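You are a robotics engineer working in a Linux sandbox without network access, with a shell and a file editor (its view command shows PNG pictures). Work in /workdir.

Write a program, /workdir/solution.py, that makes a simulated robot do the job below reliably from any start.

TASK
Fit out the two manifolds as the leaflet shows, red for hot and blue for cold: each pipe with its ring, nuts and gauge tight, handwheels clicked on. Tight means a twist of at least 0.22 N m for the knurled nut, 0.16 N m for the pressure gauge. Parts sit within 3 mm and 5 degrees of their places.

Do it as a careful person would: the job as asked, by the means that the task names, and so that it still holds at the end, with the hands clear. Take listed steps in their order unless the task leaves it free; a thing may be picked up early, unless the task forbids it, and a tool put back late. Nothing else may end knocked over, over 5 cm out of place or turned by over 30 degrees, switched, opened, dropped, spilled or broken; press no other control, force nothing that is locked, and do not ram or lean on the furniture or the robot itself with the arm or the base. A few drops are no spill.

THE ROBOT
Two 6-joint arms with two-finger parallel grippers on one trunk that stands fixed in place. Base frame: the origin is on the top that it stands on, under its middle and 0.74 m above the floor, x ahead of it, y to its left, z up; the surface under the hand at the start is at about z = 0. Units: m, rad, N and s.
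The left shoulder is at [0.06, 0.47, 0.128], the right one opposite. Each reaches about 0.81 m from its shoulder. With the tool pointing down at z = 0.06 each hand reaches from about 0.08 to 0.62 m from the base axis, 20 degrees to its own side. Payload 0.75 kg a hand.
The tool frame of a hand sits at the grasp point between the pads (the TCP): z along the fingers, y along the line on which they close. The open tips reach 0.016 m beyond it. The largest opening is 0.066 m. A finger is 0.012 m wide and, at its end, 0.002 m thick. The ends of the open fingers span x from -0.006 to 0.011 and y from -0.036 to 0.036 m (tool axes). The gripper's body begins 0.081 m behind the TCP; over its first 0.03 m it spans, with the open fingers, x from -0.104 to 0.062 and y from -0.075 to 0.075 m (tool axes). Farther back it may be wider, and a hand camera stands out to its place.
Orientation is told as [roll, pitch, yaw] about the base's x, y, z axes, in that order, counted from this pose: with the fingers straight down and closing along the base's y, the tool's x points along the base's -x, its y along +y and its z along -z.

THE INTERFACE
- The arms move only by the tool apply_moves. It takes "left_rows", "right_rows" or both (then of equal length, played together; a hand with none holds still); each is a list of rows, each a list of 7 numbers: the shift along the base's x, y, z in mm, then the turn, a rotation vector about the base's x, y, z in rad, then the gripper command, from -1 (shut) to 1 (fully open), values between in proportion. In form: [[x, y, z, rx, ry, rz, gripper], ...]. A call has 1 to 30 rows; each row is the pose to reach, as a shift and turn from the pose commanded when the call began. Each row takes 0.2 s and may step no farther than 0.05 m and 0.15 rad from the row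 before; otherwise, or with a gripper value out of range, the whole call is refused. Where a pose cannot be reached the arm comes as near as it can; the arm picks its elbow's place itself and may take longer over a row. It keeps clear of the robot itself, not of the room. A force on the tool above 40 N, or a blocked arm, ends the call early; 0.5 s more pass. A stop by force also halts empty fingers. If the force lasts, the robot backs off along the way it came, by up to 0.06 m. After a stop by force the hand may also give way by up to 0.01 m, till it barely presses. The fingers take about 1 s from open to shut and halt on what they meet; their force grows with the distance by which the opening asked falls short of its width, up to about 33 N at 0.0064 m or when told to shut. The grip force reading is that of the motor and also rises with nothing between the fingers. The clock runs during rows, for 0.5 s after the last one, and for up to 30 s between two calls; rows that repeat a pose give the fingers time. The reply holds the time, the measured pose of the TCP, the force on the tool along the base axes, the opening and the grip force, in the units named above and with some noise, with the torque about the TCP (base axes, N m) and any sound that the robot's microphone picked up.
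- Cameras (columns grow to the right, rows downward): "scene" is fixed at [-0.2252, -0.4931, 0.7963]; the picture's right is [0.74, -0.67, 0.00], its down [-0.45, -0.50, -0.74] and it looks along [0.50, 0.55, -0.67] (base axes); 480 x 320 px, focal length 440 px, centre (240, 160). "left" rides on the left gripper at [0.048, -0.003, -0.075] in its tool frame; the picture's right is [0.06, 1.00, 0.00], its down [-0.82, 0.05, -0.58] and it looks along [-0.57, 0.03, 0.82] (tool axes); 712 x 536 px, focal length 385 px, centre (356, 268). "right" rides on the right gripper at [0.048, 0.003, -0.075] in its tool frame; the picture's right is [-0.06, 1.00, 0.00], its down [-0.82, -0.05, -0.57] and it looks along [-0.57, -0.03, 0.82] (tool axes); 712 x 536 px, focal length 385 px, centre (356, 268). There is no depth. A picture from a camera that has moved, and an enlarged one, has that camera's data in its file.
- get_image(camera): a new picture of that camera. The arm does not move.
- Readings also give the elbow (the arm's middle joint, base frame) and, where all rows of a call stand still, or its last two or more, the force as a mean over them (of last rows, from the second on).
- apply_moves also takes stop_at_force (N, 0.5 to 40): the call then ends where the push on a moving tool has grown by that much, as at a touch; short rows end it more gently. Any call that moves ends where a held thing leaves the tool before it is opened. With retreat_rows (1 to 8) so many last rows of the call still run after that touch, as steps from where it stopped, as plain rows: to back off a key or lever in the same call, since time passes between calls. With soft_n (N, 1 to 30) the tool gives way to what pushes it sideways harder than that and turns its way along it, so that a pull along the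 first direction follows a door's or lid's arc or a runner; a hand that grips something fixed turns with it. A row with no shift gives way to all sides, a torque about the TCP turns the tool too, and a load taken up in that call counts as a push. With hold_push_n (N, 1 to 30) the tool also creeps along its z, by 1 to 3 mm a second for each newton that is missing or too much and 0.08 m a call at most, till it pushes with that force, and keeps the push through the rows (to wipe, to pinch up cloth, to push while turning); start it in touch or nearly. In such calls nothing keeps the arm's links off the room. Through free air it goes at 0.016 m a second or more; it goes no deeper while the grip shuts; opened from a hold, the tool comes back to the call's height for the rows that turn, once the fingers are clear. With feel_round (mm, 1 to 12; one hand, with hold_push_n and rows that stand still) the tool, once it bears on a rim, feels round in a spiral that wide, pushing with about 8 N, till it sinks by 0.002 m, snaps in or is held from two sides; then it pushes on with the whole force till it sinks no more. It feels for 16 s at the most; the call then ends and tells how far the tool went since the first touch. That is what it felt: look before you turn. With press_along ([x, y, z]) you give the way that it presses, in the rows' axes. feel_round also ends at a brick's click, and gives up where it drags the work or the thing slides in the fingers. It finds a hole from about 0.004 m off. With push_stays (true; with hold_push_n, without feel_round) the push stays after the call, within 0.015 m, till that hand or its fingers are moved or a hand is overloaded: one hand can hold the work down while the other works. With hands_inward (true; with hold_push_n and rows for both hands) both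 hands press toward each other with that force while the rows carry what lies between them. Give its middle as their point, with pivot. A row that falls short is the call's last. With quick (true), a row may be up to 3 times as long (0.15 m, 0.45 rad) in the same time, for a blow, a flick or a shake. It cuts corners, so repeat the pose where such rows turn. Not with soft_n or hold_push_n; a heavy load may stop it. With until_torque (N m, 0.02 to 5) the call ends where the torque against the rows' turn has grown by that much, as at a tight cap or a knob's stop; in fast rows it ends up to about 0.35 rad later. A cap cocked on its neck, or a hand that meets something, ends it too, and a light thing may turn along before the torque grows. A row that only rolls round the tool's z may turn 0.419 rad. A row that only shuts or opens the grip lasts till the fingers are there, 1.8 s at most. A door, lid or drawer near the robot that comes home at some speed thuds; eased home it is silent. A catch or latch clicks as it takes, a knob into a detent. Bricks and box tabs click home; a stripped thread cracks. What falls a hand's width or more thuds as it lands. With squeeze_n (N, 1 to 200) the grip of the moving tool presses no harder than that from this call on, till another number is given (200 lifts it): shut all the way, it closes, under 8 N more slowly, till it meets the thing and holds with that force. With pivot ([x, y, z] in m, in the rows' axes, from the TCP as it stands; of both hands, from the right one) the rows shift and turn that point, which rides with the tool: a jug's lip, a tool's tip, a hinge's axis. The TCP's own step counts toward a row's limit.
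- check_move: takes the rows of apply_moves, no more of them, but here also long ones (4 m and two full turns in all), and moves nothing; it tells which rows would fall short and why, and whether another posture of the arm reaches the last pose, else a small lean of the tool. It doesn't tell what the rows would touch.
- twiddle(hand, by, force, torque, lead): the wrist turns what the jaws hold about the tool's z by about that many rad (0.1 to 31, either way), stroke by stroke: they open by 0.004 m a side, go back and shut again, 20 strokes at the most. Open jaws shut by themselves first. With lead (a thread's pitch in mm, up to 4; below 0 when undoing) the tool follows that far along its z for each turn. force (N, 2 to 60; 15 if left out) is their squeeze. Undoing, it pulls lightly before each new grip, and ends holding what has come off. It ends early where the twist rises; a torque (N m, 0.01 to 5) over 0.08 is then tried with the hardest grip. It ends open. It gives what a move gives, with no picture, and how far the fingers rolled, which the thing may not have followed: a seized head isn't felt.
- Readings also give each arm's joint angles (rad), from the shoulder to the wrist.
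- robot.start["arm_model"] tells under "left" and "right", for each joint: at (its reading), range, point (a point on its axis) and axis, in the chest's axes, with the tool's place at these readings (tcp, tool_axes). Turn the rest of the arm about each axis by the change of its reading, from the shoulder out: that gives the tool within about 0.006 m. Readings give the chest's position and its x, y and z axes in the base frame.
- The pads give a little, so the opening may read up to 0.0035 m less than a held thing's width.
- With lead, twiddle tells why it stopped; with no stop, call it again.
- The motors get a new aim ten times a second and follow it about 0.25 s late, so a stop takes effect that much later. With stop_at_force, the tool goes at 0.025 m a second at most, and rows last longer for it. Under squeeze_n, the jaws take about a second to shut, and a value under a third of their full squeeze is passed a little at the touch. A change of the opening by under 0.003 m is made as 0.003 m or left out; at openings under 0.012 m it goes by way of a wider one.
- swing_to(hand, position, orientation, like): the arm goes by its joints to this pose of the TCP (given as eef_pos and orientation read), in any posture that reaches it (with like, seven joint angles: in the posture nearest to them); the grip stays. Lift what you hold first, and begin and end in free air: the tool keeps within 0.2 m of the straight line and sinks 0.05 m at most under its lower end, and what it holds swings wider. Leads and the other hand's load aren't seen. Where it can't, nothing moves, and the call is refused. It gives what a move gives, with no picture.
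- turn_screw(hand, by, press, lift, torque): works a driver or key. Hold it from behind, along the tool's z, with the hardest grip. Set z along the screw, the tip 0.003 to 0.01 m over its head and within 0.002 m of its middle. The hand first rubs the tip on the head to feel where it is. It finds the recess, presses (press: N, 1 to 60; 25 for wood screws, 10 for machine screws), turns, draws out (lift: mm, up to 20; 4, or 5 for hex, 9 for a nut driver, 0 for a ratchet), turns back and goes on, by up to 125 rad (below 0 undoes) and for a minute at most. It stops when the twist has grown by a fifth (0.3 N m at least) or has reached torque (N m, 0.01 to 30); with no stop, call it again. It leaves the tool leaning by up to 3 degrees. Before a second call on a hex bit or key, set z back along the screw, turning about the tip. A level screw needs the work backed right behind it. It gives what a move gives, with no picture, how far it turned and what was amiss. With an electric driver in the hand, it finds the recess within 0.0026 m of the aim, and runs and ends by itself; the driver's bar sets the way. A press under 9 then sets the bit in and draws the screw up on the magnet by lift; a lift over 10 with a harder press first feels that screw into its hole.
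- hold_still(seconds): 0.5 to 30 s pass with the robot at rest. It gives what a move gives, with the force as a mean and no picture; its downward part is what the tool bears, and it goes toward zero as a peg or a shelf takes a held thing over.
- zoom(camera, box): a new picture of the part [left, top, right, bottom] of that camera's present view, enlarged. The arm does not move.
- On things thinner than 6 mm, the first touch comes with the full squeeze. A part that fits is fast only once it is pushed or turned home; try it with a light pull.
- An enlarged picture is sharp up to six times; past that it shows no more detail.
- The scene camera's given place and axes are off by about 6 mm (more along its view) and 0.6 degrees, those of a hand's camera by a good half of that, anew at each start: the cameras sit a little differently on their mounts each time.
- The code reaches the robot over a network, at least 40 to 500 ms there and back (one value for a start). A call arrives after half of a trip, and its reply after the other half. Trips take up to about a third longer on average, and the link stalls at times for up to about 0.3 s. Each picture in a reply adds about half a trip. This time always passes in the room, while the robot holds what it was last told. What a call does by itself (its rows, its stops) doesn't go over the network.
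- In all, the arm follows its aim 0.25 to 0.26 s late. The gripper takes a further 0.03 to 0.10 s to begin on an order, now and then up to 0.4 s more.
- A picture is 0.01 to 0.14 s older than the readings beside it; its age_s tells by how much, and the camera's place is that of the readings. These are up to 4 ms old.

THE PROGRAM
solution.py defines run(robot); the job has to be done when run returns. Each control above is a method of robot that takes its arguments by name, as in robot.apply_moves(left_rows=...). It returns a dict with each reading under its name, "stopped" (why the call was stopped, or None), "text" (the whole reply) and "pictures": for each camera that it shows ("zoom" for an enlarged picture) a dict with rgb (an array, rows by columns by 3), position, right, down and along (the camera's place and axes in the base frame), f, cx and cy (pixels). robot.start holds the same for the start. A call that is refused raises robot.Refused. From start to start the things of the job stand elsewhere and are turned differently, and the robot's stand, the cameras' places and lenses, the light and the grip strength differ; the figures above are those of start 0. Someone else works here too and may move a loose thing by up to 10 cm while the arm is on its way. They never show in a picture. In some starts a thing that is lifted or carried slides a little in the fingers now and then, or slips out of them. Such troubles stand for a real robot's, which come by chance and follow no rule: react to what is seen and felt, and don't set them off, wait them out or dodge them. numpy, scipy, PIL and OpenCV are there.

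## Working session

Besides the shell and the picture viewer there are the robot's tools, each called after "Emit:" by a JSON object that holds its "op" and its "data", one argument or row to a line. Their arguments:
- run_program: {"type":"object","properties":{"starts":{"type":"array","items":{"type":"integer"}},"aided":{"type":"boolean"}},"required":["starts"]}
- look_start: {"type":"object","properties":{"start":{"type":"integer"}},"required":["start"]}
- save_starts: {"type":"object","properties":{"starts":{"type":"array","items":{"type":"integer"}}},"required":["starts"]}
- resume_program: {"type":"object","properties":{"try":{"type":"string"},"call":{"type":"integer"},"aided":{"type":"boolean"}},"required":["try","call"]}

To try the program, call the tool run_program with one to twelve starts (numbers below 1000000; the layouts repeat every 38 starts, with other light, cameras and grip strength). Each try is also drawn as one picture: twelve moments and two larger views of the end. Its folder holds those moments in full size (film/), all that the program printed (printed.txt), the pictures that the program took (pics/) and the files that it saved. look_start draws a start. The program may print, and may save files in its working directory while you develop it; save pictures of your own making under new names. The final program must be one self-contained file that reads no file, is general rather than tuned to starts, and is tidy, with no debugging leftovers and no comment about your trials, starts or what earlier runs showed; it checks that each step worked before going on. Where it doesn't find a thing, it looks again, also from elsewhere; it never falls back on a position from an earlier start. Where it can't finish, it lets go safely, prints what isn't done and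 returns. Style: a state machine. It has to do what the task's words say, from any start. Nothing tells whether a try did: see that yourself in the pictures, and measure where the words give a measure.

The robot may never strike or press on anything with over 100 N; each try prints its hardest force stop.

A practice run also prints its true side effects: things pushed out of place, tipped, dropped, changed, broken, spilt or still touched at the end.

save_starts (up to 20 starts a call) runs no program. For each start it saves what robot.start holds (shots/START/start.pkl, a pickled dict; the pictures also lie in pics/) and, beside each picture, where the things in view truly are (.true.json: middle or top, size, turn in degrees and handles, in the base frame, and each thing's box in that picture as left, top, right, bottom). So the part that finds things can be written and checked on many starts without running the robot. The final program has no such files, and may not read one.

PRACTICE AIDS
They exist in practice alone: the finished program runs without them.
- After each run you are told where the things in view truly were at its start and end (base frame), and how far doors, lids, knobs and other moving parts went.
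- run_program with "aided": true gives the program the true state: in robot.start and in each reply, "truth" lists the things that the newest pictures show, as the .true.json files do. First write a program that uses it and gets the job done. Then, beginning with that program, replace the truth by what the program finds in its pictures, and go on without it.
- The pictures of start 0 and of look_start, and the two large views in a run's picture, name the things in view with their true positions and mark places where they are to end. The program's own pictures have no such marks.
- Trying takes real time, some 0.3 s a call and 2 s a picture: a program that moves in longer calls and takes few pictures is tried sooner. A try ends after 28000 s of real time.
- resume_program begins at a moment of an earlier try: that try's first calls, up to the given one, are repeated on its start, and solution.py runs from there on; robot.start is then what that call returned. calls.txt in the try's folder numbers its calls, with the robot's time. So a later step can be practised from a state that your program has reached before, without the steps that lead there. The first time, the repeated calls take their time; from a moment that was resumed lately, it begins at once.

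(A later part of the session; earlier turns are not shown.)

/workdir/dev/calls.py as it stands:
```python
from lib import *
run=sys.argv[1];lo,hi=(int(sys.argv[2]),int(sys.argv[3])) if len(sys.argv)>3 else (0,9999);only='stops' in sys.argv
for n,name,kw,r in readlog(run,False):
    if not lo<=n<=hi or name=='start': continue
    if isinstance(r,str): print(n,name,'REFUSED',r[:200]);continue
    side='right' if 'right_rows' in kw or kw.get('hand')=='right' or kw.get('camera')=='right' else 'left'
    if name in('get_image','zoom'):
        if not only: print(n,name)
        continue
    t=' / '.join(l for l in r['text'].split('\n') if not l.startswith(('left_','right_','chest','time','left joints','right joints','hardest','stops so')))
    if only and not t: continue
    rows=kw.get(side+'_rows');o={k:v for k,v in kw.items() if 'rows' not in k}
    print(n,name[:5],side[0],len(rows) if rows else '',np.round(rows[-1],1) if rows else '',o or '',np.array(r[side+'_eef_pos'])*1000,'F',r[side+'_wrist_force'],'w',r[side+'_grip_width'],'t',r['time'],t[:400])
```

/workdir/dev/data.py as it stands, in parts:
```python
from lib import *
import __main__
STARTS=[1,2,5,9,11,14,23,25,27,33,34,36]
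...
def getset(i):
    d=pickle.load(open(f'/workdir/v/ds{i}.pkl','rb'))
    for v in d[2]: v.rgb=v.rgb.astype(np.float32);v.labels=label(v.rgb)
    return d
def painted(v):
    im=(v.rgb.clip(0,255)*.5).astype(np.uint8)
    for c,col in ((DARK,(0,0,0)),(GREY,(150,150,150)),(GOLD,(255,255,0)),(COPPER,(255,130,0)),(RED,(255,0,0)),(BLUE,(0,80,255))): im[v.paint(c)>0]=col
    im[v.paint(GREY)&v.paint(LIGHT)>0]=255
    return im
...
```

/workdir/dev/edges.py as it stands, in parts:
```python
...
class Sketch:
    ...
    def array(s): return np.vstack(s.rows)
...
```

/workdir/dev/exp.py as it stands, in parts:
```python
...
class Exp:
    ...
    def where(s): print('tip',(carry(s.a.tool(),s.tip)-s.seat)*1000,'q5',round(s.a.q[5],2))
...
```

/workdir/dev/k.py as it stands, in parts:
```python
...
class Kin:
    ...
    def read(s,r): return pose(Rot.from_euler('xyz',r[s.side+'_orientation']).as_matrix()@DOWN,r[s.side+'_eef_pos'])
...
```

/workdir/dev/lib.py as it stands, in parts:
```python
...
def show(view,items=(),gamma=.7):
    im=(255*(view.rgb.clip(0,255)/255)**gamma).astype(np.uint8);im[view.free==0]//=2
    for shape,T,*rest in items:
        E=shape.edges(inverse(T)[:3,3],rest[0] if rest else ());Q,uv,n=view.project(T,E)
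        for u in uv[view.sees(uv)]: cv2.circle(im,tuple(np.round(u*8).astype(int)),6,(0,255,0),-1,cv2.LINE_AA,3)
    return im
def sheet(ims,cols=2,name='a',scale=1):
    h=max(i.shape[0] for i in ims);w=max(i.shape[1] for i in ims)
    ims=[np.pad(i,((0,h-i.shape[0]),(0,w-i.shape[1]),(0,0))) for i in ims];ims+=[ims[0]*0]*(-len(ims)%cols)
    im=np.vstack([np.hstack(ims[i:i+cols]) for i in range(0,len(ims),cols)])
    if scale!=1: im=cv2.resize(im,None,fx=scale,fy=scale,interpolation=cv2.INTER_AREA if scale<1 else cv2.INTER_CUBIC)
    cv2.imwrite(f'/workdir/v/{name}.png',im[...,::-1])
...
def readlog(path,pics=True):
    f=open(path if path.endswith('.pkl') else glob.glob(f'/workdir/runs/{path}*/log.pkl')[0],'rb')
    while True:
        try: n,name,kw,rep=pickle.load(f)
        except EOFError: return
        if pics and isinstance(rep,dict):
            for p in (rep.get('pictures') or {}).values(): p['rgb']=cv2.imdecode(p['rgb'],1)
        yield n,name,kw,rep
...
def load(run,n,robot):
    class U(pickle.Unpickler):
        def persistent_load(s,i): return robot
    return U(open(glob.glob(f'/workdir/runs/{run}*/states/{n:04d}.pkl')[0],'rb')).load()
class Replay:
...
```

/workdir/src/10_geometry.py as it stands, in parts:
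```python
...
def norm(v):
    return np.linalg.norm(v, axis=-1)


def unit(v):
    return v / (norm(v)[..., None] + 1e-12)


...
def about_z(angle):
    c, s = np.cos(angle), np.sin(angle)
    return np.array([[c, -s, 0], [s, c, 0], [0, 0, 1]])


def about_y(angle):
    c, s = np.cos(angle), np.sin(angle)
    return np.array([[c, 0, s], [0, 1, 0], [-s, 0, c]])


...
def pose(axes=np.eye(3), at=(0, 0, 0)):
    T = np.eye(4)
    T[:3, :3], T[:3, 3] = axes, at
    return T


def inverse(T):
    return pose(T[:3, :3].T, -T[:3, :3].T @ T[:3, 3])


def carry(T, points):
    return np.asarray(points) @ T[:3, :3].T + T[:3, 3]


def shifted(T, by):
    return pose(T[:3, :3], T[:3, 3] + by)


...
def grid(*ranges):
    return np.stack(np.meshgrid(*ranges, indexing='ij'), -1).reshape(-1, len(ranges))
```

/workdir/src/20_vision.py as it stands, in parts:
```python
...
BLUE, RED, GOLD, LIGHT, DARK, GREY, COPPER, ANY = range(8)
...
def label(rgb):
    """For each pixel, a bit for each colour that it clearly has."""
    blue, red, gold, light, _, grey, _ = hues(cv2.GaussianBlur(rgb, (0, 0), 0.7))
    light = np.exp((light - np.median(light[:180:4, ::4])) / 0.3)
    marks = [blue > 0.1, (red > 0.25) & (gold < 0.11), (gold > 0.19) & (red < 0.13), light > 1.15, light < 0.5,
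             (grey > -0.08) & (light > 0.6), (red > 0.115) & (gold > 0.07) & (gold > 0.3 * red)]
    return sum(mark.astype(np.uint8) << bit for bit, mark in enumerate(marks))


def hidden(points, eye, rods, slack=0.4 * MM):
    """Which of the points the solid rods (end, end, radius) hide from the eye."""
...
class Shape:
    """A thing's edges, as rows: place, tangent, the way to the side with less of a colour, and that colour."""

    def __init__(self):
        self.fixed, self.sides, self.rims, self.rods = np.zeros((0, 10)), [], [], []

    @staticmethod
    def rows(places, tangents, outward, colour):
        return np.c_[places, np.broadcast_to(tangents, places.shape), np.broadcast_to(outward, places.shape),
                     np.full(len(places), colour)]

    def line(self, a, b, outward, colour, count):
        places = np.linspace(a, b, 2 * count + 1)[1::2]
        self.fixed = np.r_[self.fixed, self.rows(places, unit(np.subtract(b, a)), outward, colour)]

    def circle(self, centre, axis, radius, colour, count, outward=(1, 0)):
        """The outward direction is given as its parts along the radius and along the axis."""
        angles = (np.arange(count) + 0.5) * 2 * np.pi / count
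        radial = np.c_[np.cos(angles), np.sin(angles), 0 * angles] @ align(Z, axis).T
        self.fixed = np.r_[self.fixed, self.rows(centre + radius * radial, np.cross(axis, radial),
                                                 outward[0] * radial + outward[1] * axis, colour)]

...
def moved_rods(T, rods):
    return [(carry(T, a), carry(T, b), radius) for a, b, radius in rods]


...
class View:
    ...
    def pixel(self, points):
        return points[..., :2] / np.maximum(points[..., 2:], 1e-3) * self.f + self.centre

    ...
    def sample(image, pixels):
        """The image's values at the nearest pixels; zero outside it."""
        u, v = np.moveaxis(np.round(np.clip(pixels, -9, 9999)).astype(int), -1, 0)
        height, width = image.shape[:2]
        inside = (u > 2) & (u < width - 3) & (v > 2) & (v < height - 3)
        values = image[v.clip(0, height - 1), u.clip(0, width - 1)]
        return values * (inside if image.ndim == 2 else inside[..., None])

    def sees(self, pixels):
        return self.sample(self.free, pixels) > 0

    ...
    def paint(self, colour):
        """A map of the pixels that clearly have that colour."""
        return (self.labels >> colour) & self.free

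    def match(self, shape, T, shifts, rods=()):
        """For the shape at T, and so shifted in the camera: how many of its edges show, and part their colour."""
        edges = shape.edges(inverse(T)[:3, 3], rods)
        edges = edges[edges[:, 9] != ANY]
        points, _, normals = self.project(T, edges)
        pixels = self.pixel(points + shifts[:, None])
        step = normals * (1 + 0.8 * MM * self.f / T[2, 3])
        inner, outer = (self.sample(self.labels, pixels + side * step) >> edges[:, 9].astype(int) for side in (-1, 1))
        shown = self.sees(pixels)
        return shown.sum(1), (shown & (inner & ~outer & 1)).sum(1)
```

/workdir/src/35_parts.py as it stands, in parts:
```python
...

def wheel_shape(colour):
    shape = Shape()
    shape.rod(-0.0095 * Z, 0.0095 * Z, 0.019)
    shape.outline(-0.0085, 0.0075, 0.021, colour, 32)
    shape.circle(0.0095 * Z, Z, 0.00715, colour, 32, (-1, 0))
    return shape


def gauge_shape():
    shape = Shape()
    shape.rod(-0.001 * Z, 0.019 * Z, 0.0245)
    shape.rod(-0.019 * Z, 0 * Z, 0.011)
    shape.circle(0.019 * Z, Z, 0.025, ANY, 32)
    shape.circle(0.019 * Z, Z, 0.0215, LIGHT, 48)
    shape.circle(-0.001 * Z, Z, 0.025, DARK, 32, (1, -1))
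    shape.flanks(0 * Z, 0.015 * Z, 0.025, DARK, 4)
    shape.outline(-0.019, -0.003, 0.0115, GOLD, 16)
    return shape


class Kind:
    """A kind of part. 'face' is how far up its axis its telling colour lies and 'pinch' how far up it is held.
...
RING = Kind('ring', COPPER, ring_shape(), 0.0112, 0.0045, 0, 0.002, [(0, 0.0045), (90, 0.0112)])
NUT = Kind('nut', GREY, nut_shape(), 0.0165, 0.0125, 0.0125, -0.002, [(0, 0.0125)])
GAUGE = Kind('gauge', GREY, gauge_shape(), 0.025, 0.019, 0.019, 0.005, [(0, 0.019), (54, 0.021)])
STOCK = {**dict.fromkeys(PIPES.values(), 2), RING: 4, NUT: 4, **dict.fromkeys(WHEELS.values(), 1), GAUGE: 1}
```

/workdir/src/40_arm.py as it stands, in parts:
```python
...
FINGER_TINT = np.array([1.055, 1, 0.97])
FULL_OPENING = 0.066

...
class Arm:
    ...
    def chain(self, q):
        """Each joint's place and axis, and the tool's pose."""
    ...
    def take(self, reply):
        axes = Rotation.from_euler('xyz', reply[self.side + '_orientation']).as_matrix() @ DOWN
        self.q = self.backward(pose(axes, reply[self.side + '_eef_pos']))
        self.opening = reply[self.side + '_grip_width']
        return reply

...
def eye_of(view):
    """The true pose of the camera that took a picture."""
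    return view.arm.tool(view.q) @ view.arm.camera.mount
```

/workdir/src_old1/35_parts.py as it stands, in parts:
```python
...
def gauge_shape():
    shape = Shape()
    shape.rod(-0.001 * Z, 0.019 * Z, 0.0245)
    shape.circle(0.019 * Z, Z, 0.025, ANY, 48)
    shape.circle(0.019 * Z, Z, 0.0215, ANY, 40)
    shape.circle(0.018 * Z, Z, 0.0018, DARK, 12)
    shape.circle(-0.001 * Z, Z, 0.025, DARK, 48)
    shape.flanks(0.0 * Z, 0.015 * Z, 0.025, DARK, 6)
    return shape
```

View /workdir/v/a.png

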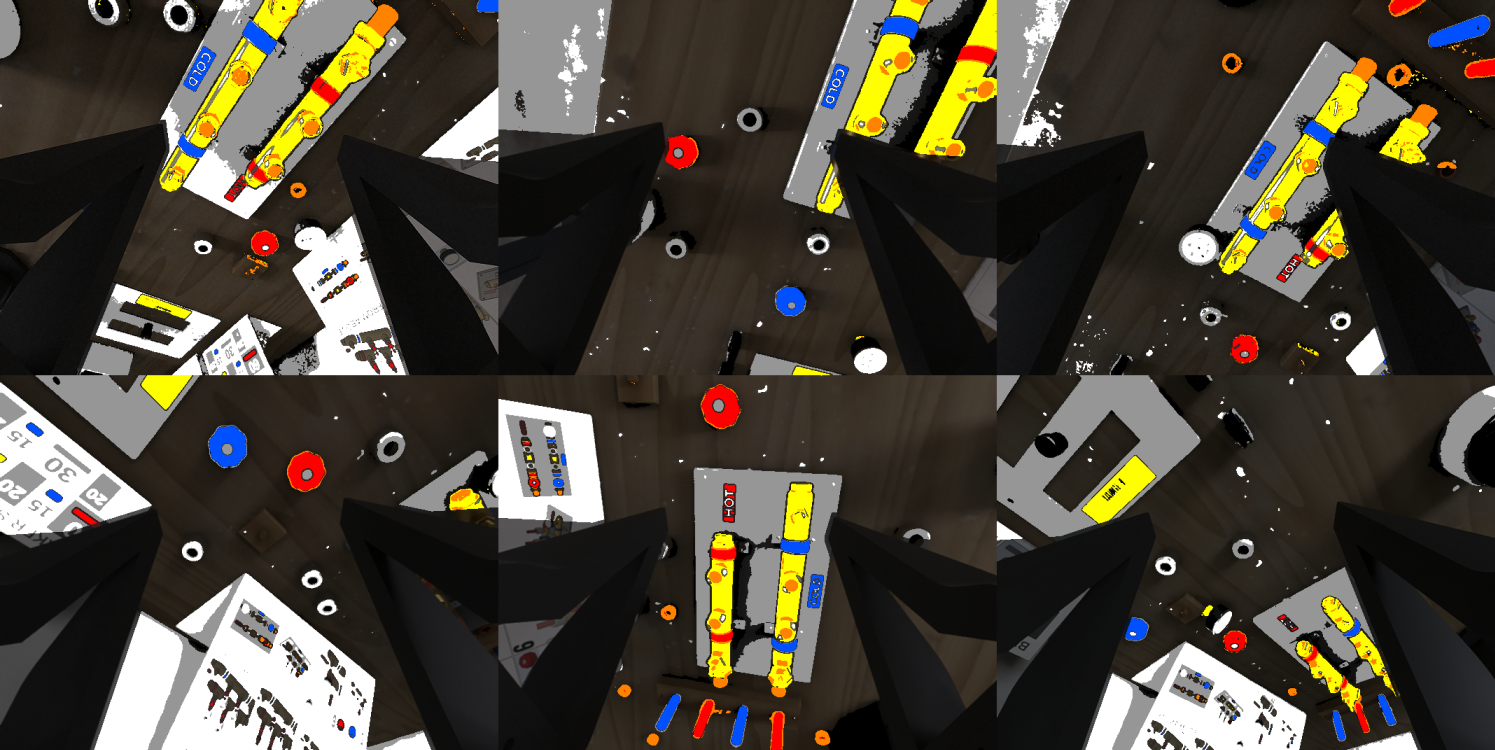

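```bash
cd /workdir; cat > src/55_table.py <<'E'
# ---------------------------------------------------------------- the table and what stands on it

class Part:
    def __init__(self, kind, T, score=1.0):
        self.kind, self.T, self.score = kind, T, score

    @property
    def at(self):
        return self.T[:3, 3]

    @property
    def axis(self):
        return self.T[:3, 2]

    def rod(self):
        return self.at - self.kind.half * self.axis, self.at + self.kind.half * self.axis, self.kind.radius


def quality(view, eye, points):
    """How well a picture, were it taken from that pose, shows the points: best from near and from above."""
    seen = carry(inverse(eye), points)
    distance = norm(seen)
    steepness = (eye[2, 3] - points[..., 2]) / distance
    return view.sees(view.pixel(seen)) * (seen[..., 2] > 0.04) * np.minimum(0.35 / distance, 1.5) * steepness ** 2


class Table:
    """Maps where bare wood was seen and which parts are where, and gives the heights that the hands must clear."""
    CELL, CORNER, SIZE = 0.003, np.array([-0.06, -0.72]), (290, 540)
    STEEPNESS, BLOCK_HEIGHT = 2.5, 0.03

    def __init__(self, calibration):
        self.calibration, self.loose, self.mounted = calibration, [], []
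        self.cells = grid(*(self.CORNER[k] + self.CELL * np.arange(self.SIZE[k]) for k in (0, 1)), [0])
        self.seen, self.wood, self.warmth = np.zeros((3, len(self.cells)), np.float32)
        self.ground = np.zeros(self.SIZE, np.float32)

    def cell(self, points):
        return np.round((points[..., :2] - self.CORNER) / self.CELL).astype(int).clip(0, np.subtract(self.SIZE, 1))

    def on_plate(self, points, margin=0.0):
        return np.all(abs(carry(inverse(self.calibration.plate), points)[..., :2]) < np.add(PLATE_HALF, margin), -1)

    def rods(self, but=None):
        parts = [part.rod() for part in self.loose + self.mounted if part is not but]
        return moved_rods(self.calibration.plate, MANIFOLDS.rods) + parts

    def map(self, views):
        """Whatever isn't seen to be bare wood may rise steeply. Wooden blocks show by their warmer colour."""
        for view in views:
            eye = eye_of(view)
            weight = quality(view, eye, self.cells)
            r, g, b = view.sample(cv2.blur(view.rgb, (3, 3)), view.pixel(carry(inverse(eye), self.cells + 0.008 * Z))).T
            total = r + g + b + 8
            brown, red = (r - b) / total, (r - g) / total
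            wood = weight * ((brown > 0.05) & (brown < 0.27) & (red > 0.015) & (red < 0.62 * brown) & (total > 50))
            self.seen += weight
            if (wood > 0.3).sum() > 500:
                self.wood += wood
                self.warmth += wood * (brown + red - np.median((brown + red)[wood > 0.3]))
        known = self.on_plate(self.cells, 0.008) | (self.cells[:, 0] < 0.02)
        for arm in self.calibration.arms:
            known |= norm((self.cells - arm.shoulder)[:, :2]) < BASE_RADIUS + 0.03
        bare = (known | (self.wood > np.maximum(0.25 * self.seen, 0.08))).reshape(self.SIZE).astype(np.uint8)
        for part in self.loose:
            cv2.circle(bare, self.cell(part.at)[::-1].tolist(), int(part.kind.radius / self.CELL) + 3, 1, -1)
        bare = cv2.morphologyEx(cv2.medianBlur(bare, 5), cv2.MORPH_OPEN, disc(2))
        _, regions, stats, _ = cv2.connectedComponentsWithStats(bare)
        bare &= stats[regions, cv2.CC_STAT_AREA] > 2000
        warm = (~known & (self.warmth > 0.055 * self.wood + 1e-3)).reshape(self.SIZE).astype(np.uint8)
        self.ground = np.maximum(self.STEEPNESS * self.CELL * cv2.distanceTransform(1 - bare, cv2.DIST_L2, 5),
                                 self.BLOCK_HEIGHT * cv2.morphologyEx(warm, cv2.MORPH_OPEN, disc(4)).astype(np.float32))

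    def terrain(self, but=None, spare=None):
        """The obstacles, but for one part and for what stands within 2 cm of the place 'spare'."""
        heights = np.maximum(self.ground, PLATE_TOP * self.on_plate(self.cells).reshape(self.SIZE), dtype=np.float32)
        robot = [(arm.shoulder * (1, 1, 0), arm.shoulder * (1, 1, 0) + top * Z, radius) for arm in self.calibration.arms
                 for top, radius in ((0.027, BASE_RADIUS), (0.17, TURRET_RADIUS))] + [(0 * Z, Z, MAST_RADIUS)]
        for a, b, radius in self.rods(but) + robot:
            if spare is None or norm((a + b - 2 * spare)[:2]) > 0.04:
                stamp = np.zeros(self.SIZE, np.float32)
                top = max(a[2], b[2]) + radius * norm(unit(b - a)[:2])
                cv2.line(stamp, self.cell(a)[::-1].tolist(), self.cell(b)[::-1].tolist(), top, round(2 * radius / self.CELL))
                heights = np.maximum(heights, stamp)
        return Terrain(self, heights)

    # -- finding parts

    def rate(self, views, kind, T, reach):
        """Tries shifts of a part along the table, and gives the one that most of its edges bear out."""
        rods = [rod for rod in self.rods() if norm(rod[0] + rod[1] - 2 * T[:3, 3]) > 0.04]
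        rated = [(quality(view, view.eye, T[:3, 3]), view) for view in views]
        rated = sorted((item for item in rated if item[0] > 0.05), key=lambda item: -item[0])[:5]
        rated = [item for item in rated if not hidden(T[None, :3, 3], item[1].eye[:3, 3], rods)[0]]
        for step, count in ((reach / 5, 5), (reach / 15, 2)):
            shifts = grid(*[step * np.arange(-count, count + 1)] * 2, [0])
            shown, matched = np.full(len(shifts), 4.0), np.zeros(len(shifts))
            for weight, view in rated:
                counts = view.match(kind.shape, inverse(view.eye) @ T, shifts @ view.eye[:3, :3])
                shown, matched = shown + weight ** 2 * counts[0], matched + weight ** 2 * counts[1]
            scores = matched / shown
            T = shifted(T, shifts[np.argmax(scores - 0.2 * norm(shifts))])
        return Part(kind, T, scores.max())

    def blobs(self, views, colour, height):
        """Where small patches of a colour are, if they are at that height."""
        places = []
        for view in views:
            _, _, stats, middles = cv2.connectedComponentsWithStats(view.paint(colour))
            rays = view.ray(middles) @ view.eye[:3, :3].T
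            depths = (height - view.eye[2, 3]) / np.minimum(rays[:, 2], -1e-3)
            areas = stats[:, cv2.CC_STAT_AREA] * (depths / view.f) ** 2
            found = view.eye[:3, 3] + rays * depths[:, None]
            for place in found[(areas > 60e-6) & (areas < 3500e-6) & (quality(view, view.eye, found) > 0.15)]:
                if self.ground[tuple(self.cell(place))] < 0.07 and all(norm(place - other) > 0.007 for other in places):
                    places.append(place)
        return places

    def spot(self, views, kind, rests):
        """All that may be a part of that kind lying in one of those ways, the likeliest first."""
        found = []
        for angle, height in rests:
            for place in self.blobs(views, kind.colour, height + kind.face * np.cos(angle)):
                if any(norm((place - part.at)[:2]) < part.kind.radius for part in self.loose + self.mounted):
                    continue
                for yaw in np.arange(0, 2 * np.pi, np.pi / 12) if np.sin(angle) > 0.1 else [0]:
                    axes = about_z(yaw) @ about_y(angle)
                    at = place - kind.face * axes[:, 2]
                    for floor in (0, PLATE_TOP) if self.on_plate(at, 0.01) else (0,):
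                        found.append(self.rate(views, kind, pose(axes, at + floor * Z), 0.014))
        return sorted(found, key=lambda part: -part.score)


def disc(radius):
    return cv2.getStructuringElement(cv2.MORPH_ELLIPSE, (2 * radius + 1, 2 * radius + 1))


class Terrain:
    """Tells how far points stay clear of a height map, or how deep they are in it."""
    MARGINS = np.array([-3, -1, 0, 1, 2, 3, 5, 7, 10])

    def __init__(self, table, heights):
        self.table = table
        heights = np.where(heights > 0, heights, np.float32(-1))
        self.layers = np.array([(cv2.dilate if k > 0 else cv2.erode)(heights, disc(abs(k))) + k * table.CELL
                                for k in self.MARGINS.tolist()])

    def clearance(self, points):
        """The least clearance, along the points' last axis but one."""
        i, j = np.moveaxis(self.table.cell(points), -1, 0)
        passed = (points[..., 2] > self.layers[:, i, j]).all(-1).sum(0)
        return np.r_[-6, self.MARGINS][passed] * self.table.CELL


E
sed -i 's/^FULL_OPENING = 0.066/FULL_OPENING = 0.066\nBASE_RADIUS, TURRET_RADIUS, MAST_RADIUS = 0.105, 0.065, 0.052/' src/40_arm.py
cat > dev/spot1.py <<'E'
from data import *
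ims=[];res={}
for i in STARTS:
    arms,cal,views,parts=getset(i);t=Table(cal);t0=time.time()
    for v in views: v.eye=eye_of(v)
    t.map(views);t1=time.time();found=[]
    for kind in STOCK:
        c=t.spot(views,kind,kind.rests[:1]);tr=[p for p in parts if p[0] in kind.name]
        keep=[]
        for p in c:
            if all(norm(p.at-o.at)>.015 for o in keep): keep.append(p)
        good=[p for p in keep if min(norm(p.at-x[1]) for x in tr)<.008][:STOCK[kind]];bad=[p for p in keep if p not in good]
        r=res.setdefault(kind.name.split()[-1],([],[],[]));r[0].extend((round(p.score,2),i) for p in good);r[0].extend([(0,i)]*(STOCK[kind]-len(good)));r[1].extend((round(p.score,2),i,p.at.round(2).tolist()) for p in bad[:2]);r[2].extend(min(norm(p.at-x[1]) for x in tr) for p in good);found+=good
    t.loose=found;t.map([]);t2=time.time();ter=t.terrain();print(i,'map %.1f spot %.1f terrain %.2f'%(t1-t0,t2-t1,time.time()-t2),end='; ')
    h=ter.layers[2];ims.append(cv2.applyColorMap((np.sqrt(h.clip(0,.3)/.3)*255).astype(np.uint8),cv2.COLORMAP_JET)[::-1,::-1,::-1][:,:440])
print()
for k,(g,b,e) in res.items(): print(k,'true',[(float(a),b) for a,b in sorted(g)[:6]],'med',np.median([x[0] for x in g]),'\n   false',[(float(x[0]),*x[1:]) for x in sorted(b)[-4:]],'err',np.percentile(e,[50,100])*1000)
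sheet(ims,4,scale=.9)
E
cd dev; python spot1.py
```

```text
1 map 0.3 spot 5.8 terrain 0.01; 2 map 0.4 spot 6.7 terrain 0.01; 5 map 0.3 spot 5.4 terrain 0.01; 9 map 0.3 spot 5.8 terrain 0.01; 11 map 0.3 spot 6.1 terrain 0.01; 14 map 0.3 spot 4.7 terrain 0.01; 23 map 0.3 spot 5.1 terrain 0.01; 25 map 0.3 spot 5.8 terrain 0.01; 27 map 0.3 spot 6.5 terrain 0.01; 33 map 0.3 spot 6.5 terrain 0.01; 34 map 0.3 spot 5.4 terrain 0.01; 36 map 0.3 spot 5.8 terrain 0.01; 
pipe true [(0.59, 33), (0.62, 33), (0.64, 11), (0.64, 27), (0.65, 9), (0.65, 25)] med 0.74 
   false [(0.35, 23, [0.23, 0.22, 0.04]), (0.37, 34, [0.24, 0.18, 0.04]), (0.38, 1, [0.23, 0.1, 0.04]), (0.4, 9, [0.26, 0.21, 0.06])] err [0.59 1.92]
ring true [(0.0, 27), (0.55, 33), (0.61, 27), (0.64, 34), (0.68, 33), (0.72, 23)] med 0.805 
   false [(0.45, 2, [0.39, 0.41, 0.0]), (0.45, 9, [0.36, 0.27, 0.0]), (0.51, 11, [0.26, 0.35, 0.02]), (0.64, 23, [0.37, 0.32, 0.02])] err [0.97 2.34]
nut true [(0.52, 33), (0.59, 33), (0.62, 5), (0.62, 36), (0.69, 27), (0.69, 36)] med 0.83 
   false [(0.39, 11, [-0.04, 0.02, 0.01]), (0.42, 1, [0.22, -0.47, 0.01]), (0.42, 36, [0.22, -0.47, 0.01]), (0.47, 5, [0.34, 0.78, 0.01])] err [0.97 2.5 ]
handwheel true [(0.69, 33), (0.81, 11), (0.82, 23), (0.83, 1), (0.83, 33), (0.84, 23)] med 0.885 
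   false [(0.26, 23, [0.24, 0.24, 0.01]), (0.26, 25, [0.24, 0.24, 0.01]), (0.26, 33, [0.24, 0.14, 0.01]), (0.26, 34, [0.37, 0.25, 0.02])] err [0.99 2.29]
gauge true [(0.0, 14), (0.0, 23), (0.0, 36), (0.29, 11), (0.31, 1), (0.45, 34)] med 0.48 
   false [(0.27, 1, [0.22, -0.47, 0.02]), (0.28, 23, [0.43, 0.03, 0.02]), (0.29, 9, [0.59, -0.27, 0.02]), (0.3, 14, [0.42, 0.15, 0.03])] err [0.57 3.05]
```

View /workdir/v/a.png

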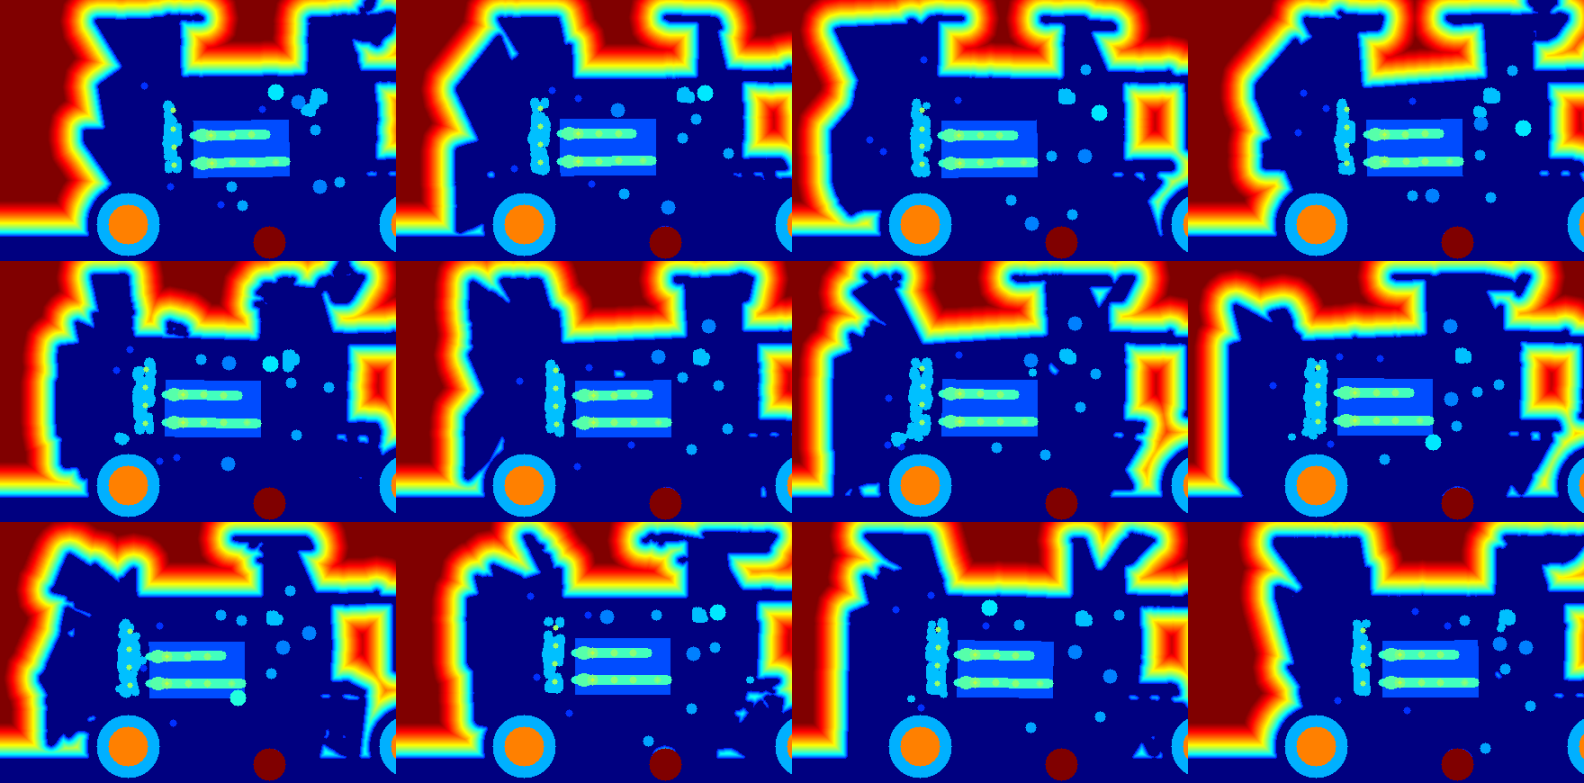

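```bash
cd /workdir; python - <<'E'
p='src/20_vision.py';s=open(p).read()
s=s.replace('''    marks = [blue > 0.1, (red > 0.25) & (gold < 0.11), (gold > 0.19) & (red < 0.13), light > 1.15, light < 0.5,
             (grey > -0.08) & (light > 0.6), (red > 0.115) & (gold > 0.07) & (gold > 0.3 * red)]''','''    plain = grey > -0.08
    marks = [blue > 0.1, (red > 0.25) & (gold < 0.11), (gold > 0.19) & (red < 0.13), plain & (light > 0.95),
             light < 0.5 + 0.3 * plain, plain & (light > 0.6), (red > 0.115) & (gold > 0.07) & (gold > 0.3 * red)]''')
s=s.replace('''    def __init__(self):
        self.fixed, self.sides''','''    def __init__(self, blur=0.8 * MM):
        self.blur = blur
        self.fixed, self.sides''')
s=s.replace('''and that colour."""

    def __init__(self, blur''','''and that colour.

    'blur' is how far to each side of an edge the colours are sure to be those of the thing and of its background.
    """

    def __init__(self, blur''')
s=s.replace("(1 + 0.8 * MM * self.f / T[2, 3])","(1 + shape.blur * self.f / T[2, 3])")
open(p,'w').write(s)
p='src/35_parts.py';s=open(p).read()
s=s.replace("def gauge_shape():\n    shape = Shape()","def gauge_shape():\n    shape = Shape(3.5 * MM)").replace("def wheel_shape(colour):\n    shape = Shape()","def wheel_shape(colour):\n    shape = Shape(1.5 * MM)")
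s=s.replace("Kind('gauge', GREY","Kind('gauge', LIGHT")
open(p,'w').write(s)
p='src/55_table.py';s=open(p).read()
s=s.replace('''    def blobs(self, views, colour, height):
        """Where small patches of a colour are, if they are at that height."""
        places = []''','''    def blobs(self, views, kind, height):
        """Where patches of the kind's colour and about its size are, if they are at that height."""
        places, end = [], np.pi * kind.radius ** 2''')
s=s.replace("view.paint(colour))","view.paint(kind.colour))")
s=s.replace('''            for place in found[(areas > 60e-6) & (areas < 3500e-6) & (quality(view, view.eye, found) > 0.15)]:''','''            likely = (areas > 0.2 * end) & (areas < 2 * end + 8 * kind.radius * kind.half)
            for place in found[likely & (quality(view, view.eye, found) > 0.15)]:''')
s=s.replace("self.blobs(views, kind.colour, ","self.blobs(views, kind, ")
s=s.replace('''                if any(norm((place - part.at)[:2]) < part.kind.radius for part in self.loose + self.mounted):
                    continue
''','''                if hidden(place[None] * (1, 1, 0), place + Z, self.rods())[0]:
                    continue
''')
s=s.replace('''        return sorted(found, key=lambda part: -part.score)''','''        free = [part for part in found if not hidden(part.at[None], part.at + Z, self.rods())[0]]
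        return sorted(free, key=lambda part: -part.score)''')
open(p,'w').write(s)
E
cd dev; sed -i 's/kind.rests\[:1\])/kind.rests[:1 if kind is not GAUGE or i not in (23,36) else 2])/' spot1.py; python spot1.py
```

```text
1 map 0.3 spot 4.3 terrain 0.01; 2 map 0.3 spot 4.6 terrain 0.01; 5 map 0.3 spot 4.4 terrain 0.01; 9 map 0.3 spot 4.4 terrain 0.01; 11 map 0.3 spot 4.0 terrain 0.01; 14 map 0.3 spot 3.6 terrain 0.01; 23 map 0.3 spot 19.9 terrain 0.01; 25 map 0.3 spot 4.0 terrain 0.01; 27 map 0.3 spot 4.4 terrain 0.01; 33 map 0.3 spot 4.6 terrain 0.02; 34 map 0.3 spot 4.1 terrain 0.01; 36 map 0.3 spot 30.2 terrain 0.01; 
pipe true [(0.59, 33), (0.62, 33), (0.64, 11), (0.64, 27), (0.65, 9), (0.65, 25)] med 0.74 
   false [(0.35, 23, [0.23, 0.22, 0.04]), (0.37, 34, [0.24, 0.18, 0.04]), (0.39, 1, [0.23, 0.11, 0.04]), (0.4, 9, [0.26, 0.21, 0.06])] err [0.57 1.92]
ring true [(0.0, 27), (0.55, 33), (0.61, 27), (0.64, 34), (0.68, 33), (0.72, 23)] med 0.805 
   false [(0.33, 25, [0.28, 0.4, 0.0]), (0.36, 27, [0.38, 0.46, 0.0]), (0.38, 11, [0.4, 0.41, 0.0]), (0.45, 2, [0.39, 0.41, 0.0])] err [0.97 2.34]
nut true [(0.52, 33), (0.59, 33), (0.62, 5), (0.62, 36), (0.69, 27), (0.69, 36)] med 0.825 
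   false [(0.36, 1, [-0.05, 0.14, 0.01]), (0.42, 1, [0.22, -0.47, 0.01]), (0.42, 36, [0.22, -0.47, 0.01]), (0.47, 5, [0.34, 0.78, 0.01])] err [0.97 2.5 ]
handwheel true [(0.84, 33), (0.89, 5), (0.89, 23), (0.89, 33), (0.93, 1), (0.93, 11)] med 0.945 
   false [(0.27, 25, [0.24, 0.24, 0.01]), (0.27, 34, [0.24, 0.19, 0.01]), (0.29, 33, [0.24, 0.14, 0.01]), (0.29, 36, [0.24, 0.09, 0.01])] err [1.13 2.29]
gauge true [(0.0, 14), (0.0, 36), (0.54, 34), (0.55, 11), (0.6, 1), (0.64, 25)] med 0.645 
   false [(0.49, 23, [0.64, -0.16, 0.02]), (0.49, 25, [-0.07, -0.1, 0.02]), (0.53, 36, [0.64, -0.31, 0.02]), (0.54, 23, [0.29, 0.37, 0.02])] err [1.03 2.57]
```

```bash
cd /workdir/dev; cat > crop.py <<'E'
from data import *
def crops(i,kindname,kind,idx=0,n=4,half=50):
    arms,cal,views,parts=getset(i);k,c,tl=[p for p in parts if p[0]==kindname][idx];print(i,c,tl)
    for v in views: v.eye=eye_of(v)
    out=[]
    for v in sorted(views,key=lambda v:-quality(v,v.eye,c))[:n]:
        T=inverse(v.eye)@pose(at=c);u=v.pixel(T[:3,3]);m=v.match(kind.shape,T,np.zeros((1,3)));
        for im in (show(v,[(kind.shape,T)]),painted(v)):
            out.append(cv2.resize(cv2.getRectSubPix(im,(2*half,2*half),tuple(u.tolist())),(190,190),interpolation=cv2.INTER_CUBIC))
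        cv2.putText(out[-1],f'{quality(v,v.eye,c):.2f} {m[1][0]}/{m[0][0]}',(2,15),0,.5,(0,255,0),1)
    return out
if __name__=='__main__':
    d=getset(27)[3];j=[k for k,p in enumerate([p for p in d if p[0]=='ring']) if abs(p[1][0]-.321)<.01][0]
    sheet(crops(14,'gauge',GAUGE)+crops(34,'gauge',GAUGE)+crops(11,'gauge',GAUGE)+crops(27,'ring',RING,j)+crops(33,'nut',NUT,0),8)
E
python crop.py
```

```text
14 [0.42 0.15 0.02] 0
34 [0.52 0.24 0.02] 0
11 [0.47 0.   0.02] 0
27 [0.32 0.42 0.01] 0
33 [0.08 0.06 0.01] 0
```

View /workdir/v/a.png

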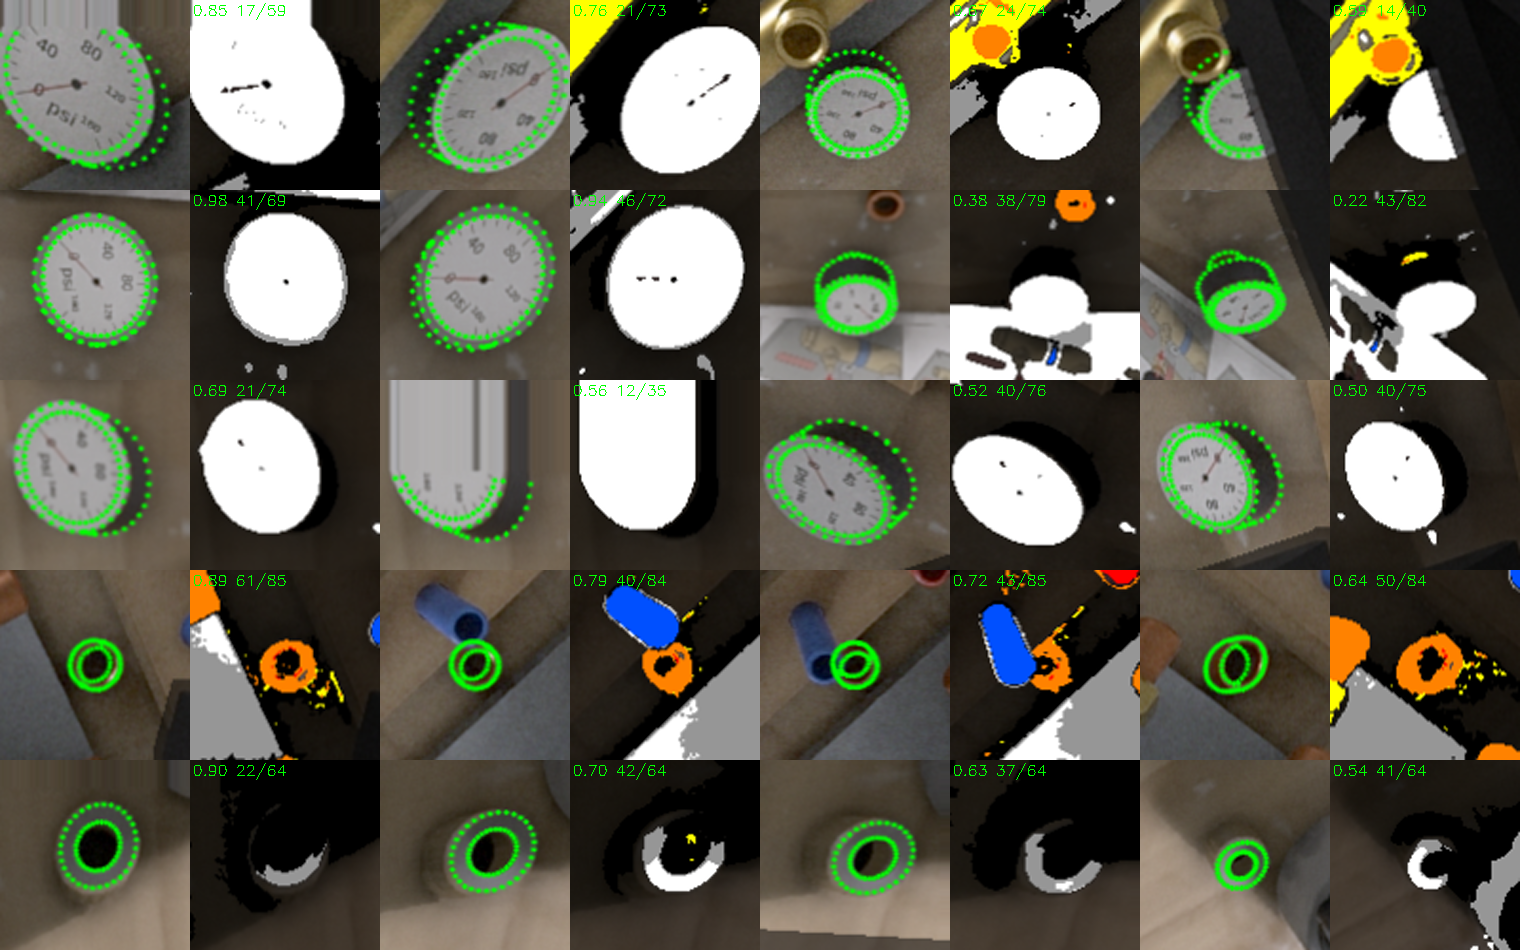

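```bash
cd /workdir; python - <<'E'
p='src/20_vision.py';s=open(p).read()
s=s.replace("plain & (light > 0.6)","plain & (light > 0.4)")
open(p,'w').write(s)
p='src/35_parts.py';s=open(p).read()
s=s.replace("0.025, ANY, 32)","0.025, LIGHT, 48)").replace("0.0215, LIGHT, 48)","0.0215, ANY, 40)")
open(p,'w').write(s)
E
cd dev; python - <<'E'
from data import *
arms,cal,views,parts=getset(27);t=Table(cal)
for v in views: v.eye=eye_of(v)
t.map(views);c=[p[1] for p in parts if p[0]=='ring' and abs(p[1][0]-.321)<.01][0]
print(c,t.ground[tuple(t.cell(c))],[(b-c)*1000 for b in t.blobs(views,RING,.0045) if norm(b-c)<.02]);p=t.rate(views,RING,pose(at=c),.014);print(p.score,(p.at-c)*1000)
print([(round(p.score,2),p.at) for p in t.spot(views,RING,RING.rests[:1])[:8]])
E
sed -i 's/or i not in (23,36)/or i not in (23,)/' spot1.py; python spot1.py | tail -10
```

```text
[0.32 0.42 0.01] 0.02697675 [array([ 0.74,  1.27, -0.5 ])]
0.6106754194622802 [0.93 0.93 0.  ]
[(np.float64(0.84), array([0.14, 0.32, 0.  ])), (np.float64(0.83), array([0.14, 0.32, 0.  ])), (np.float64(0.83), array([0.14, 0.32, 0.  ])), (np.float64(0.82), array([0.46, 0.37, 0.  ])), (np.float64(0.81), array([0.46, 0.37, 0.  ])), (np.float64(0.81), array([0.46, 0.37, 0.  ])), (np.float64(0.61), array([0.32, 0.42, 0.  ])), (np.float64(0.36), array([0.38, 0.46, 0.  ]))]
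pipe true [(0.59, 33), (0.62, 33), (0.64, 11), (0.64, 27), (0.65, 9), (0.65, 25)] med 0.74 
   false [(0.35, 23, [0.23, 0.22, 0.04]), (0.37, 34, [0.24, 0.18, 0.04]), (0.39, 1, [0.23, 0.11, 0.04]), (0.4, 9, [0.26, 0.21, 0.06])] err [0.57 1.92]
ring true [(0.0, 27), (0.55, 33), (0.61, 27), (0.64, 34), (0.68, 33), (0.72, 23)] med 0.805 
   false [(0.33, 25, [0.28, 0.4, 0.0]), (0.36, 27, [0.38, 0.46, 0.0]), (0.38, 11, [0.4, 0.41, 0.0]), (0.45, 2, [0.39, 0.41, 0.0])] err [0.97 2.34]
nut true [(0.53, 33), (0.56, 5), (0.61, 1), (0.61, 36), (0.65, 36), (0.66, 27)] med 0.8 
   false [(0.38, 9, [0.14, 0.53, 0.01]), (0.41, 5, [0.34, 0.77, 0.01]), (0.42, 1, [0.22, -0.47, 0.01]), (0.42, 36, [0.22, -0.47, 0.01])] err [0.89 2.55]
handwheel true [(0.84, 33), (0.89, 5), (0.89, 23), (0.89, 33), (0.93, 1), (0.93, 11)] med 0.945 
   false [(0.27, 25, [0.24, 0.24, 0.01]), (0.27, 34, [0.24, 0.19, 0.01]), (0.29, 33, [0.24, 0.14, 0.01]), (0.29, 36, [0.24, 0.09, 0.01])] err [1.13 2.29]
gauge true [(0.0, 36), (0.66, 14), (0.66, 25), (0.66, 34), (0.7, 2), (0.72, 27)] med 0.725 
   false [(0.37, 36, [0.61, -0.39, 0.02]), (0.41, 11, [0.58, -0.23, 0.02]), (0.46, 23, [0.64, -0.15, 0.02]), (0.47, 23, [0.29, 0.38, 0.02])] err [1.13 1.94]
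```

```bash
cd /workdir
cd dev; python calls.py 018 36 53 | grep -v get_image | cut -c1-200; grep -a -n "tip\|valve\|(\[" ../runs/018_start0/printed.txt | sed -n 1,22p | cut -c1-110; python - <<'E'
from lib import *
# joint stiffness: force reading vs (aim-q): regress joint torques J^T F on lag, from the pushes of run 018/019
r=Replay('018');a=Arm.__new__(Arm)
arms,cal,_=load('010_start0',22,r);a=arms[0]
for run,lo,hi in (('018',36,52),('019',92,99)):
  for n,name,kw,rep in readlog(run,False):
    if lo<=n<=hi and name=='apply_moves':
        a.take(rep);pl,ax,T=a.chain(a.q);F=np.array(rep['left_wrist_force']);M=np.array(rep['left_wrist_torque'])
        tau=(np.cross(T[:3,3]-pl,F)*ax).sum(1)+ax@M
        print(n,'q',(a.q*1000).round(),'tau',tau)
E
```

```text
37 apply l 2 [-0.1 -0.  -4.2  0.   0.   0.  -1. ]  [361.7 189.9 109.9] F [1.5, -1.0, 6.4] w 0.0412 t 68.2 
39 apply l 2 [ 0.1  0.  -4.   0.  -0.   0.  -1. ]  [361.9 189.9 106. ] F [2.3, -2.3, 5.6] w 0.0412 t 69.8 
41 apply l 2 [ 0.1 -0.  -4.   0.  -0.   0.  -1. ]  [361.9 189.9 103.2] F [3.7, -2.9, 9.3] w 0.0412 t 71.4 
43 apply l 2 [ 0.1 -0.  -5.   0.  -0.   0.  -1. ]  [362.4 189.4 103. ] F [4.7, -4.3, 18.4] w 0.0412 t 73.0 
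45 apply l 3 [ 1.3 -1.1 -5.  -0.  -0.   0.  -1. ]  [363.1 189.5 102.5] F [0.4, 0.3, 25.4] w 0.0412 t 74.8 
47 apply l 3 [-0.3  0.4 -8.4 -0.  -0.   0.  -1. ]  [363.8 190.   98.8] F [-3.3, 4.4, 30.6] w 0.0407 t 76.6 heard: snap
49 apply l 4 [ -2.1   0.3 -17.5   0.    0.   -0.   -1. ]  [365.7 189.4  87.8] F [-8.2, 11.0, 26.9] w 0.0395 t 78.6 
51 apply l 1 [0.  0.  0.  0.  0.  0.  0.7]  [364.3 184.8  76.7] F [-0.3, -2.3, 15.3] w 0.0553 t 80.2 
52 apply l 6 [ 4.  -4.2 51.4 -0.  -0.  -0.   0.7]  [363.3 187.2 103.4] F [1.7, -1.4, -4.0] w 0.0562 t 82.2 
9:tip [0.29 0.01 3.82] q5 -0.68
12:tip [ 0.39 -0.32 -2.42] q5 -0.67
13:([0.36, 0.19, 0.102], [0.092, 0.111], 'yaw', 165.0, 'tilt', 0)
15:tip [ 0.35 -0.07 -6.75] q5 -0.67
16:([0.361, 0.19, 0.097], [0.088, 0.107], 'yaw', 164.0, 'tilt', 0)
18:tip [  0.44  -0.03 -10.66] q5 -0.67
19:([0.361, 0.19, 0.093], [0.084, 0.103], 'yaw', 164.0, 'tilt', 0)
21:tip [  0.42  -0.04 -13.47] q5 -0.68
22:([0.361, 0.19, 0.091], [0.081, 0.1], 'yaw', 164.0, 'tilt', 0)
24:tip [  0.93  -0.63 -13.7 ] q5 -0.67
25:([0.361, 0.19, 0.09], [0.081, 0.1], 'yaw', 164.0, 'tilt', 0)
27:tip [  1.7  -0.6 -14.2] q5 -0.67
28:([0.361, 0.19, 0.09], [0.08, 0.1], 'yaw', 163.0, 'tilt', 1)
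30:tip [  2.53  -0.44 -17.94] q5 -0.68
31:([0.361, 0.19, 0.09], [0.08, 0.099], 'yaw', 162.0, 'tilt', 1)
33:tip [  4.09  -0.87 -29.  ] q5 -0.68
34:([0.361, 0.19, 0.09], [0.08, 0.099], 'yaw', 158.0, 'tilt', 0)
35:([0.361, 0.19, 0.09], [0.08, 0.099], 'yaw', 158.0, 'tilt', 0)
37 q [-722.  232. 1669.  -57. 1237. -672.] tau [ 0.11 -2.39 -2.07  0.03 -0.08 -0.  ]
39 q [-722.  238. 1674.  -57. 1229. -675.] tau [-0.05 -2.05 -2.23 -0.05 -0.32 -0.02]
41 q [-723.  240. 1680.  -56. 1219. -675.] tau [ 0.13 -3.53 -3.63 -0.   -0.53  0.01]
43 q [-722.  239. 1682.  -58. 1212. -671.] tau [-0.01 -7.16 -6.55 -0.19 -0.71 -0.  ]
45 q [-721.  238. 1686.  -56. 1205. -671.] tau [ 0.19 -9.77 -6.53 -0.14  0.64 -0.03]
47 q [-720.  230. 1711.  -54. 1166. -675.] tau [  0.45 -11.71  -6.35   0.17   1.62  -0.07]
49 q [-719.  254. 1715.  -54. 1147. -684.] tau [ 1.04 -9.   -1.72  1.43  4.13 -0.03]
51 q [-725.  280. 1716.  -65. 1128. -666.] tau [-0.95 -5.98 -4.19 -0.12  0.17  0.14]
52 q [-724.  264. 1645.  -57. 1255. -670.] tau [ 0.07  1.55  0.41  0.07 -0.51 -0.01]
92 q [-1150.   708.   874.   -66.  1566.   100.] tau [-0.37 -4.48 -2.68  0.06 -0.18  0.02]
94 q [-1149.   706.   878.   -66.  1563.    99.] tau [ 0.37 -0.65 -5.17  0.23 -4.69 -0.02]
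96 q [-1150.   691.   905.   -66.  1537.   100.] tau [ 0.81 -3.76 -7.    0.14 -4.57 -0.04]
98 q [-1150.   686.   914.   -67.  1527.    99.] tau [  0.07 -11.14  -7.49  -0.17  -0.88  -0.04]
```

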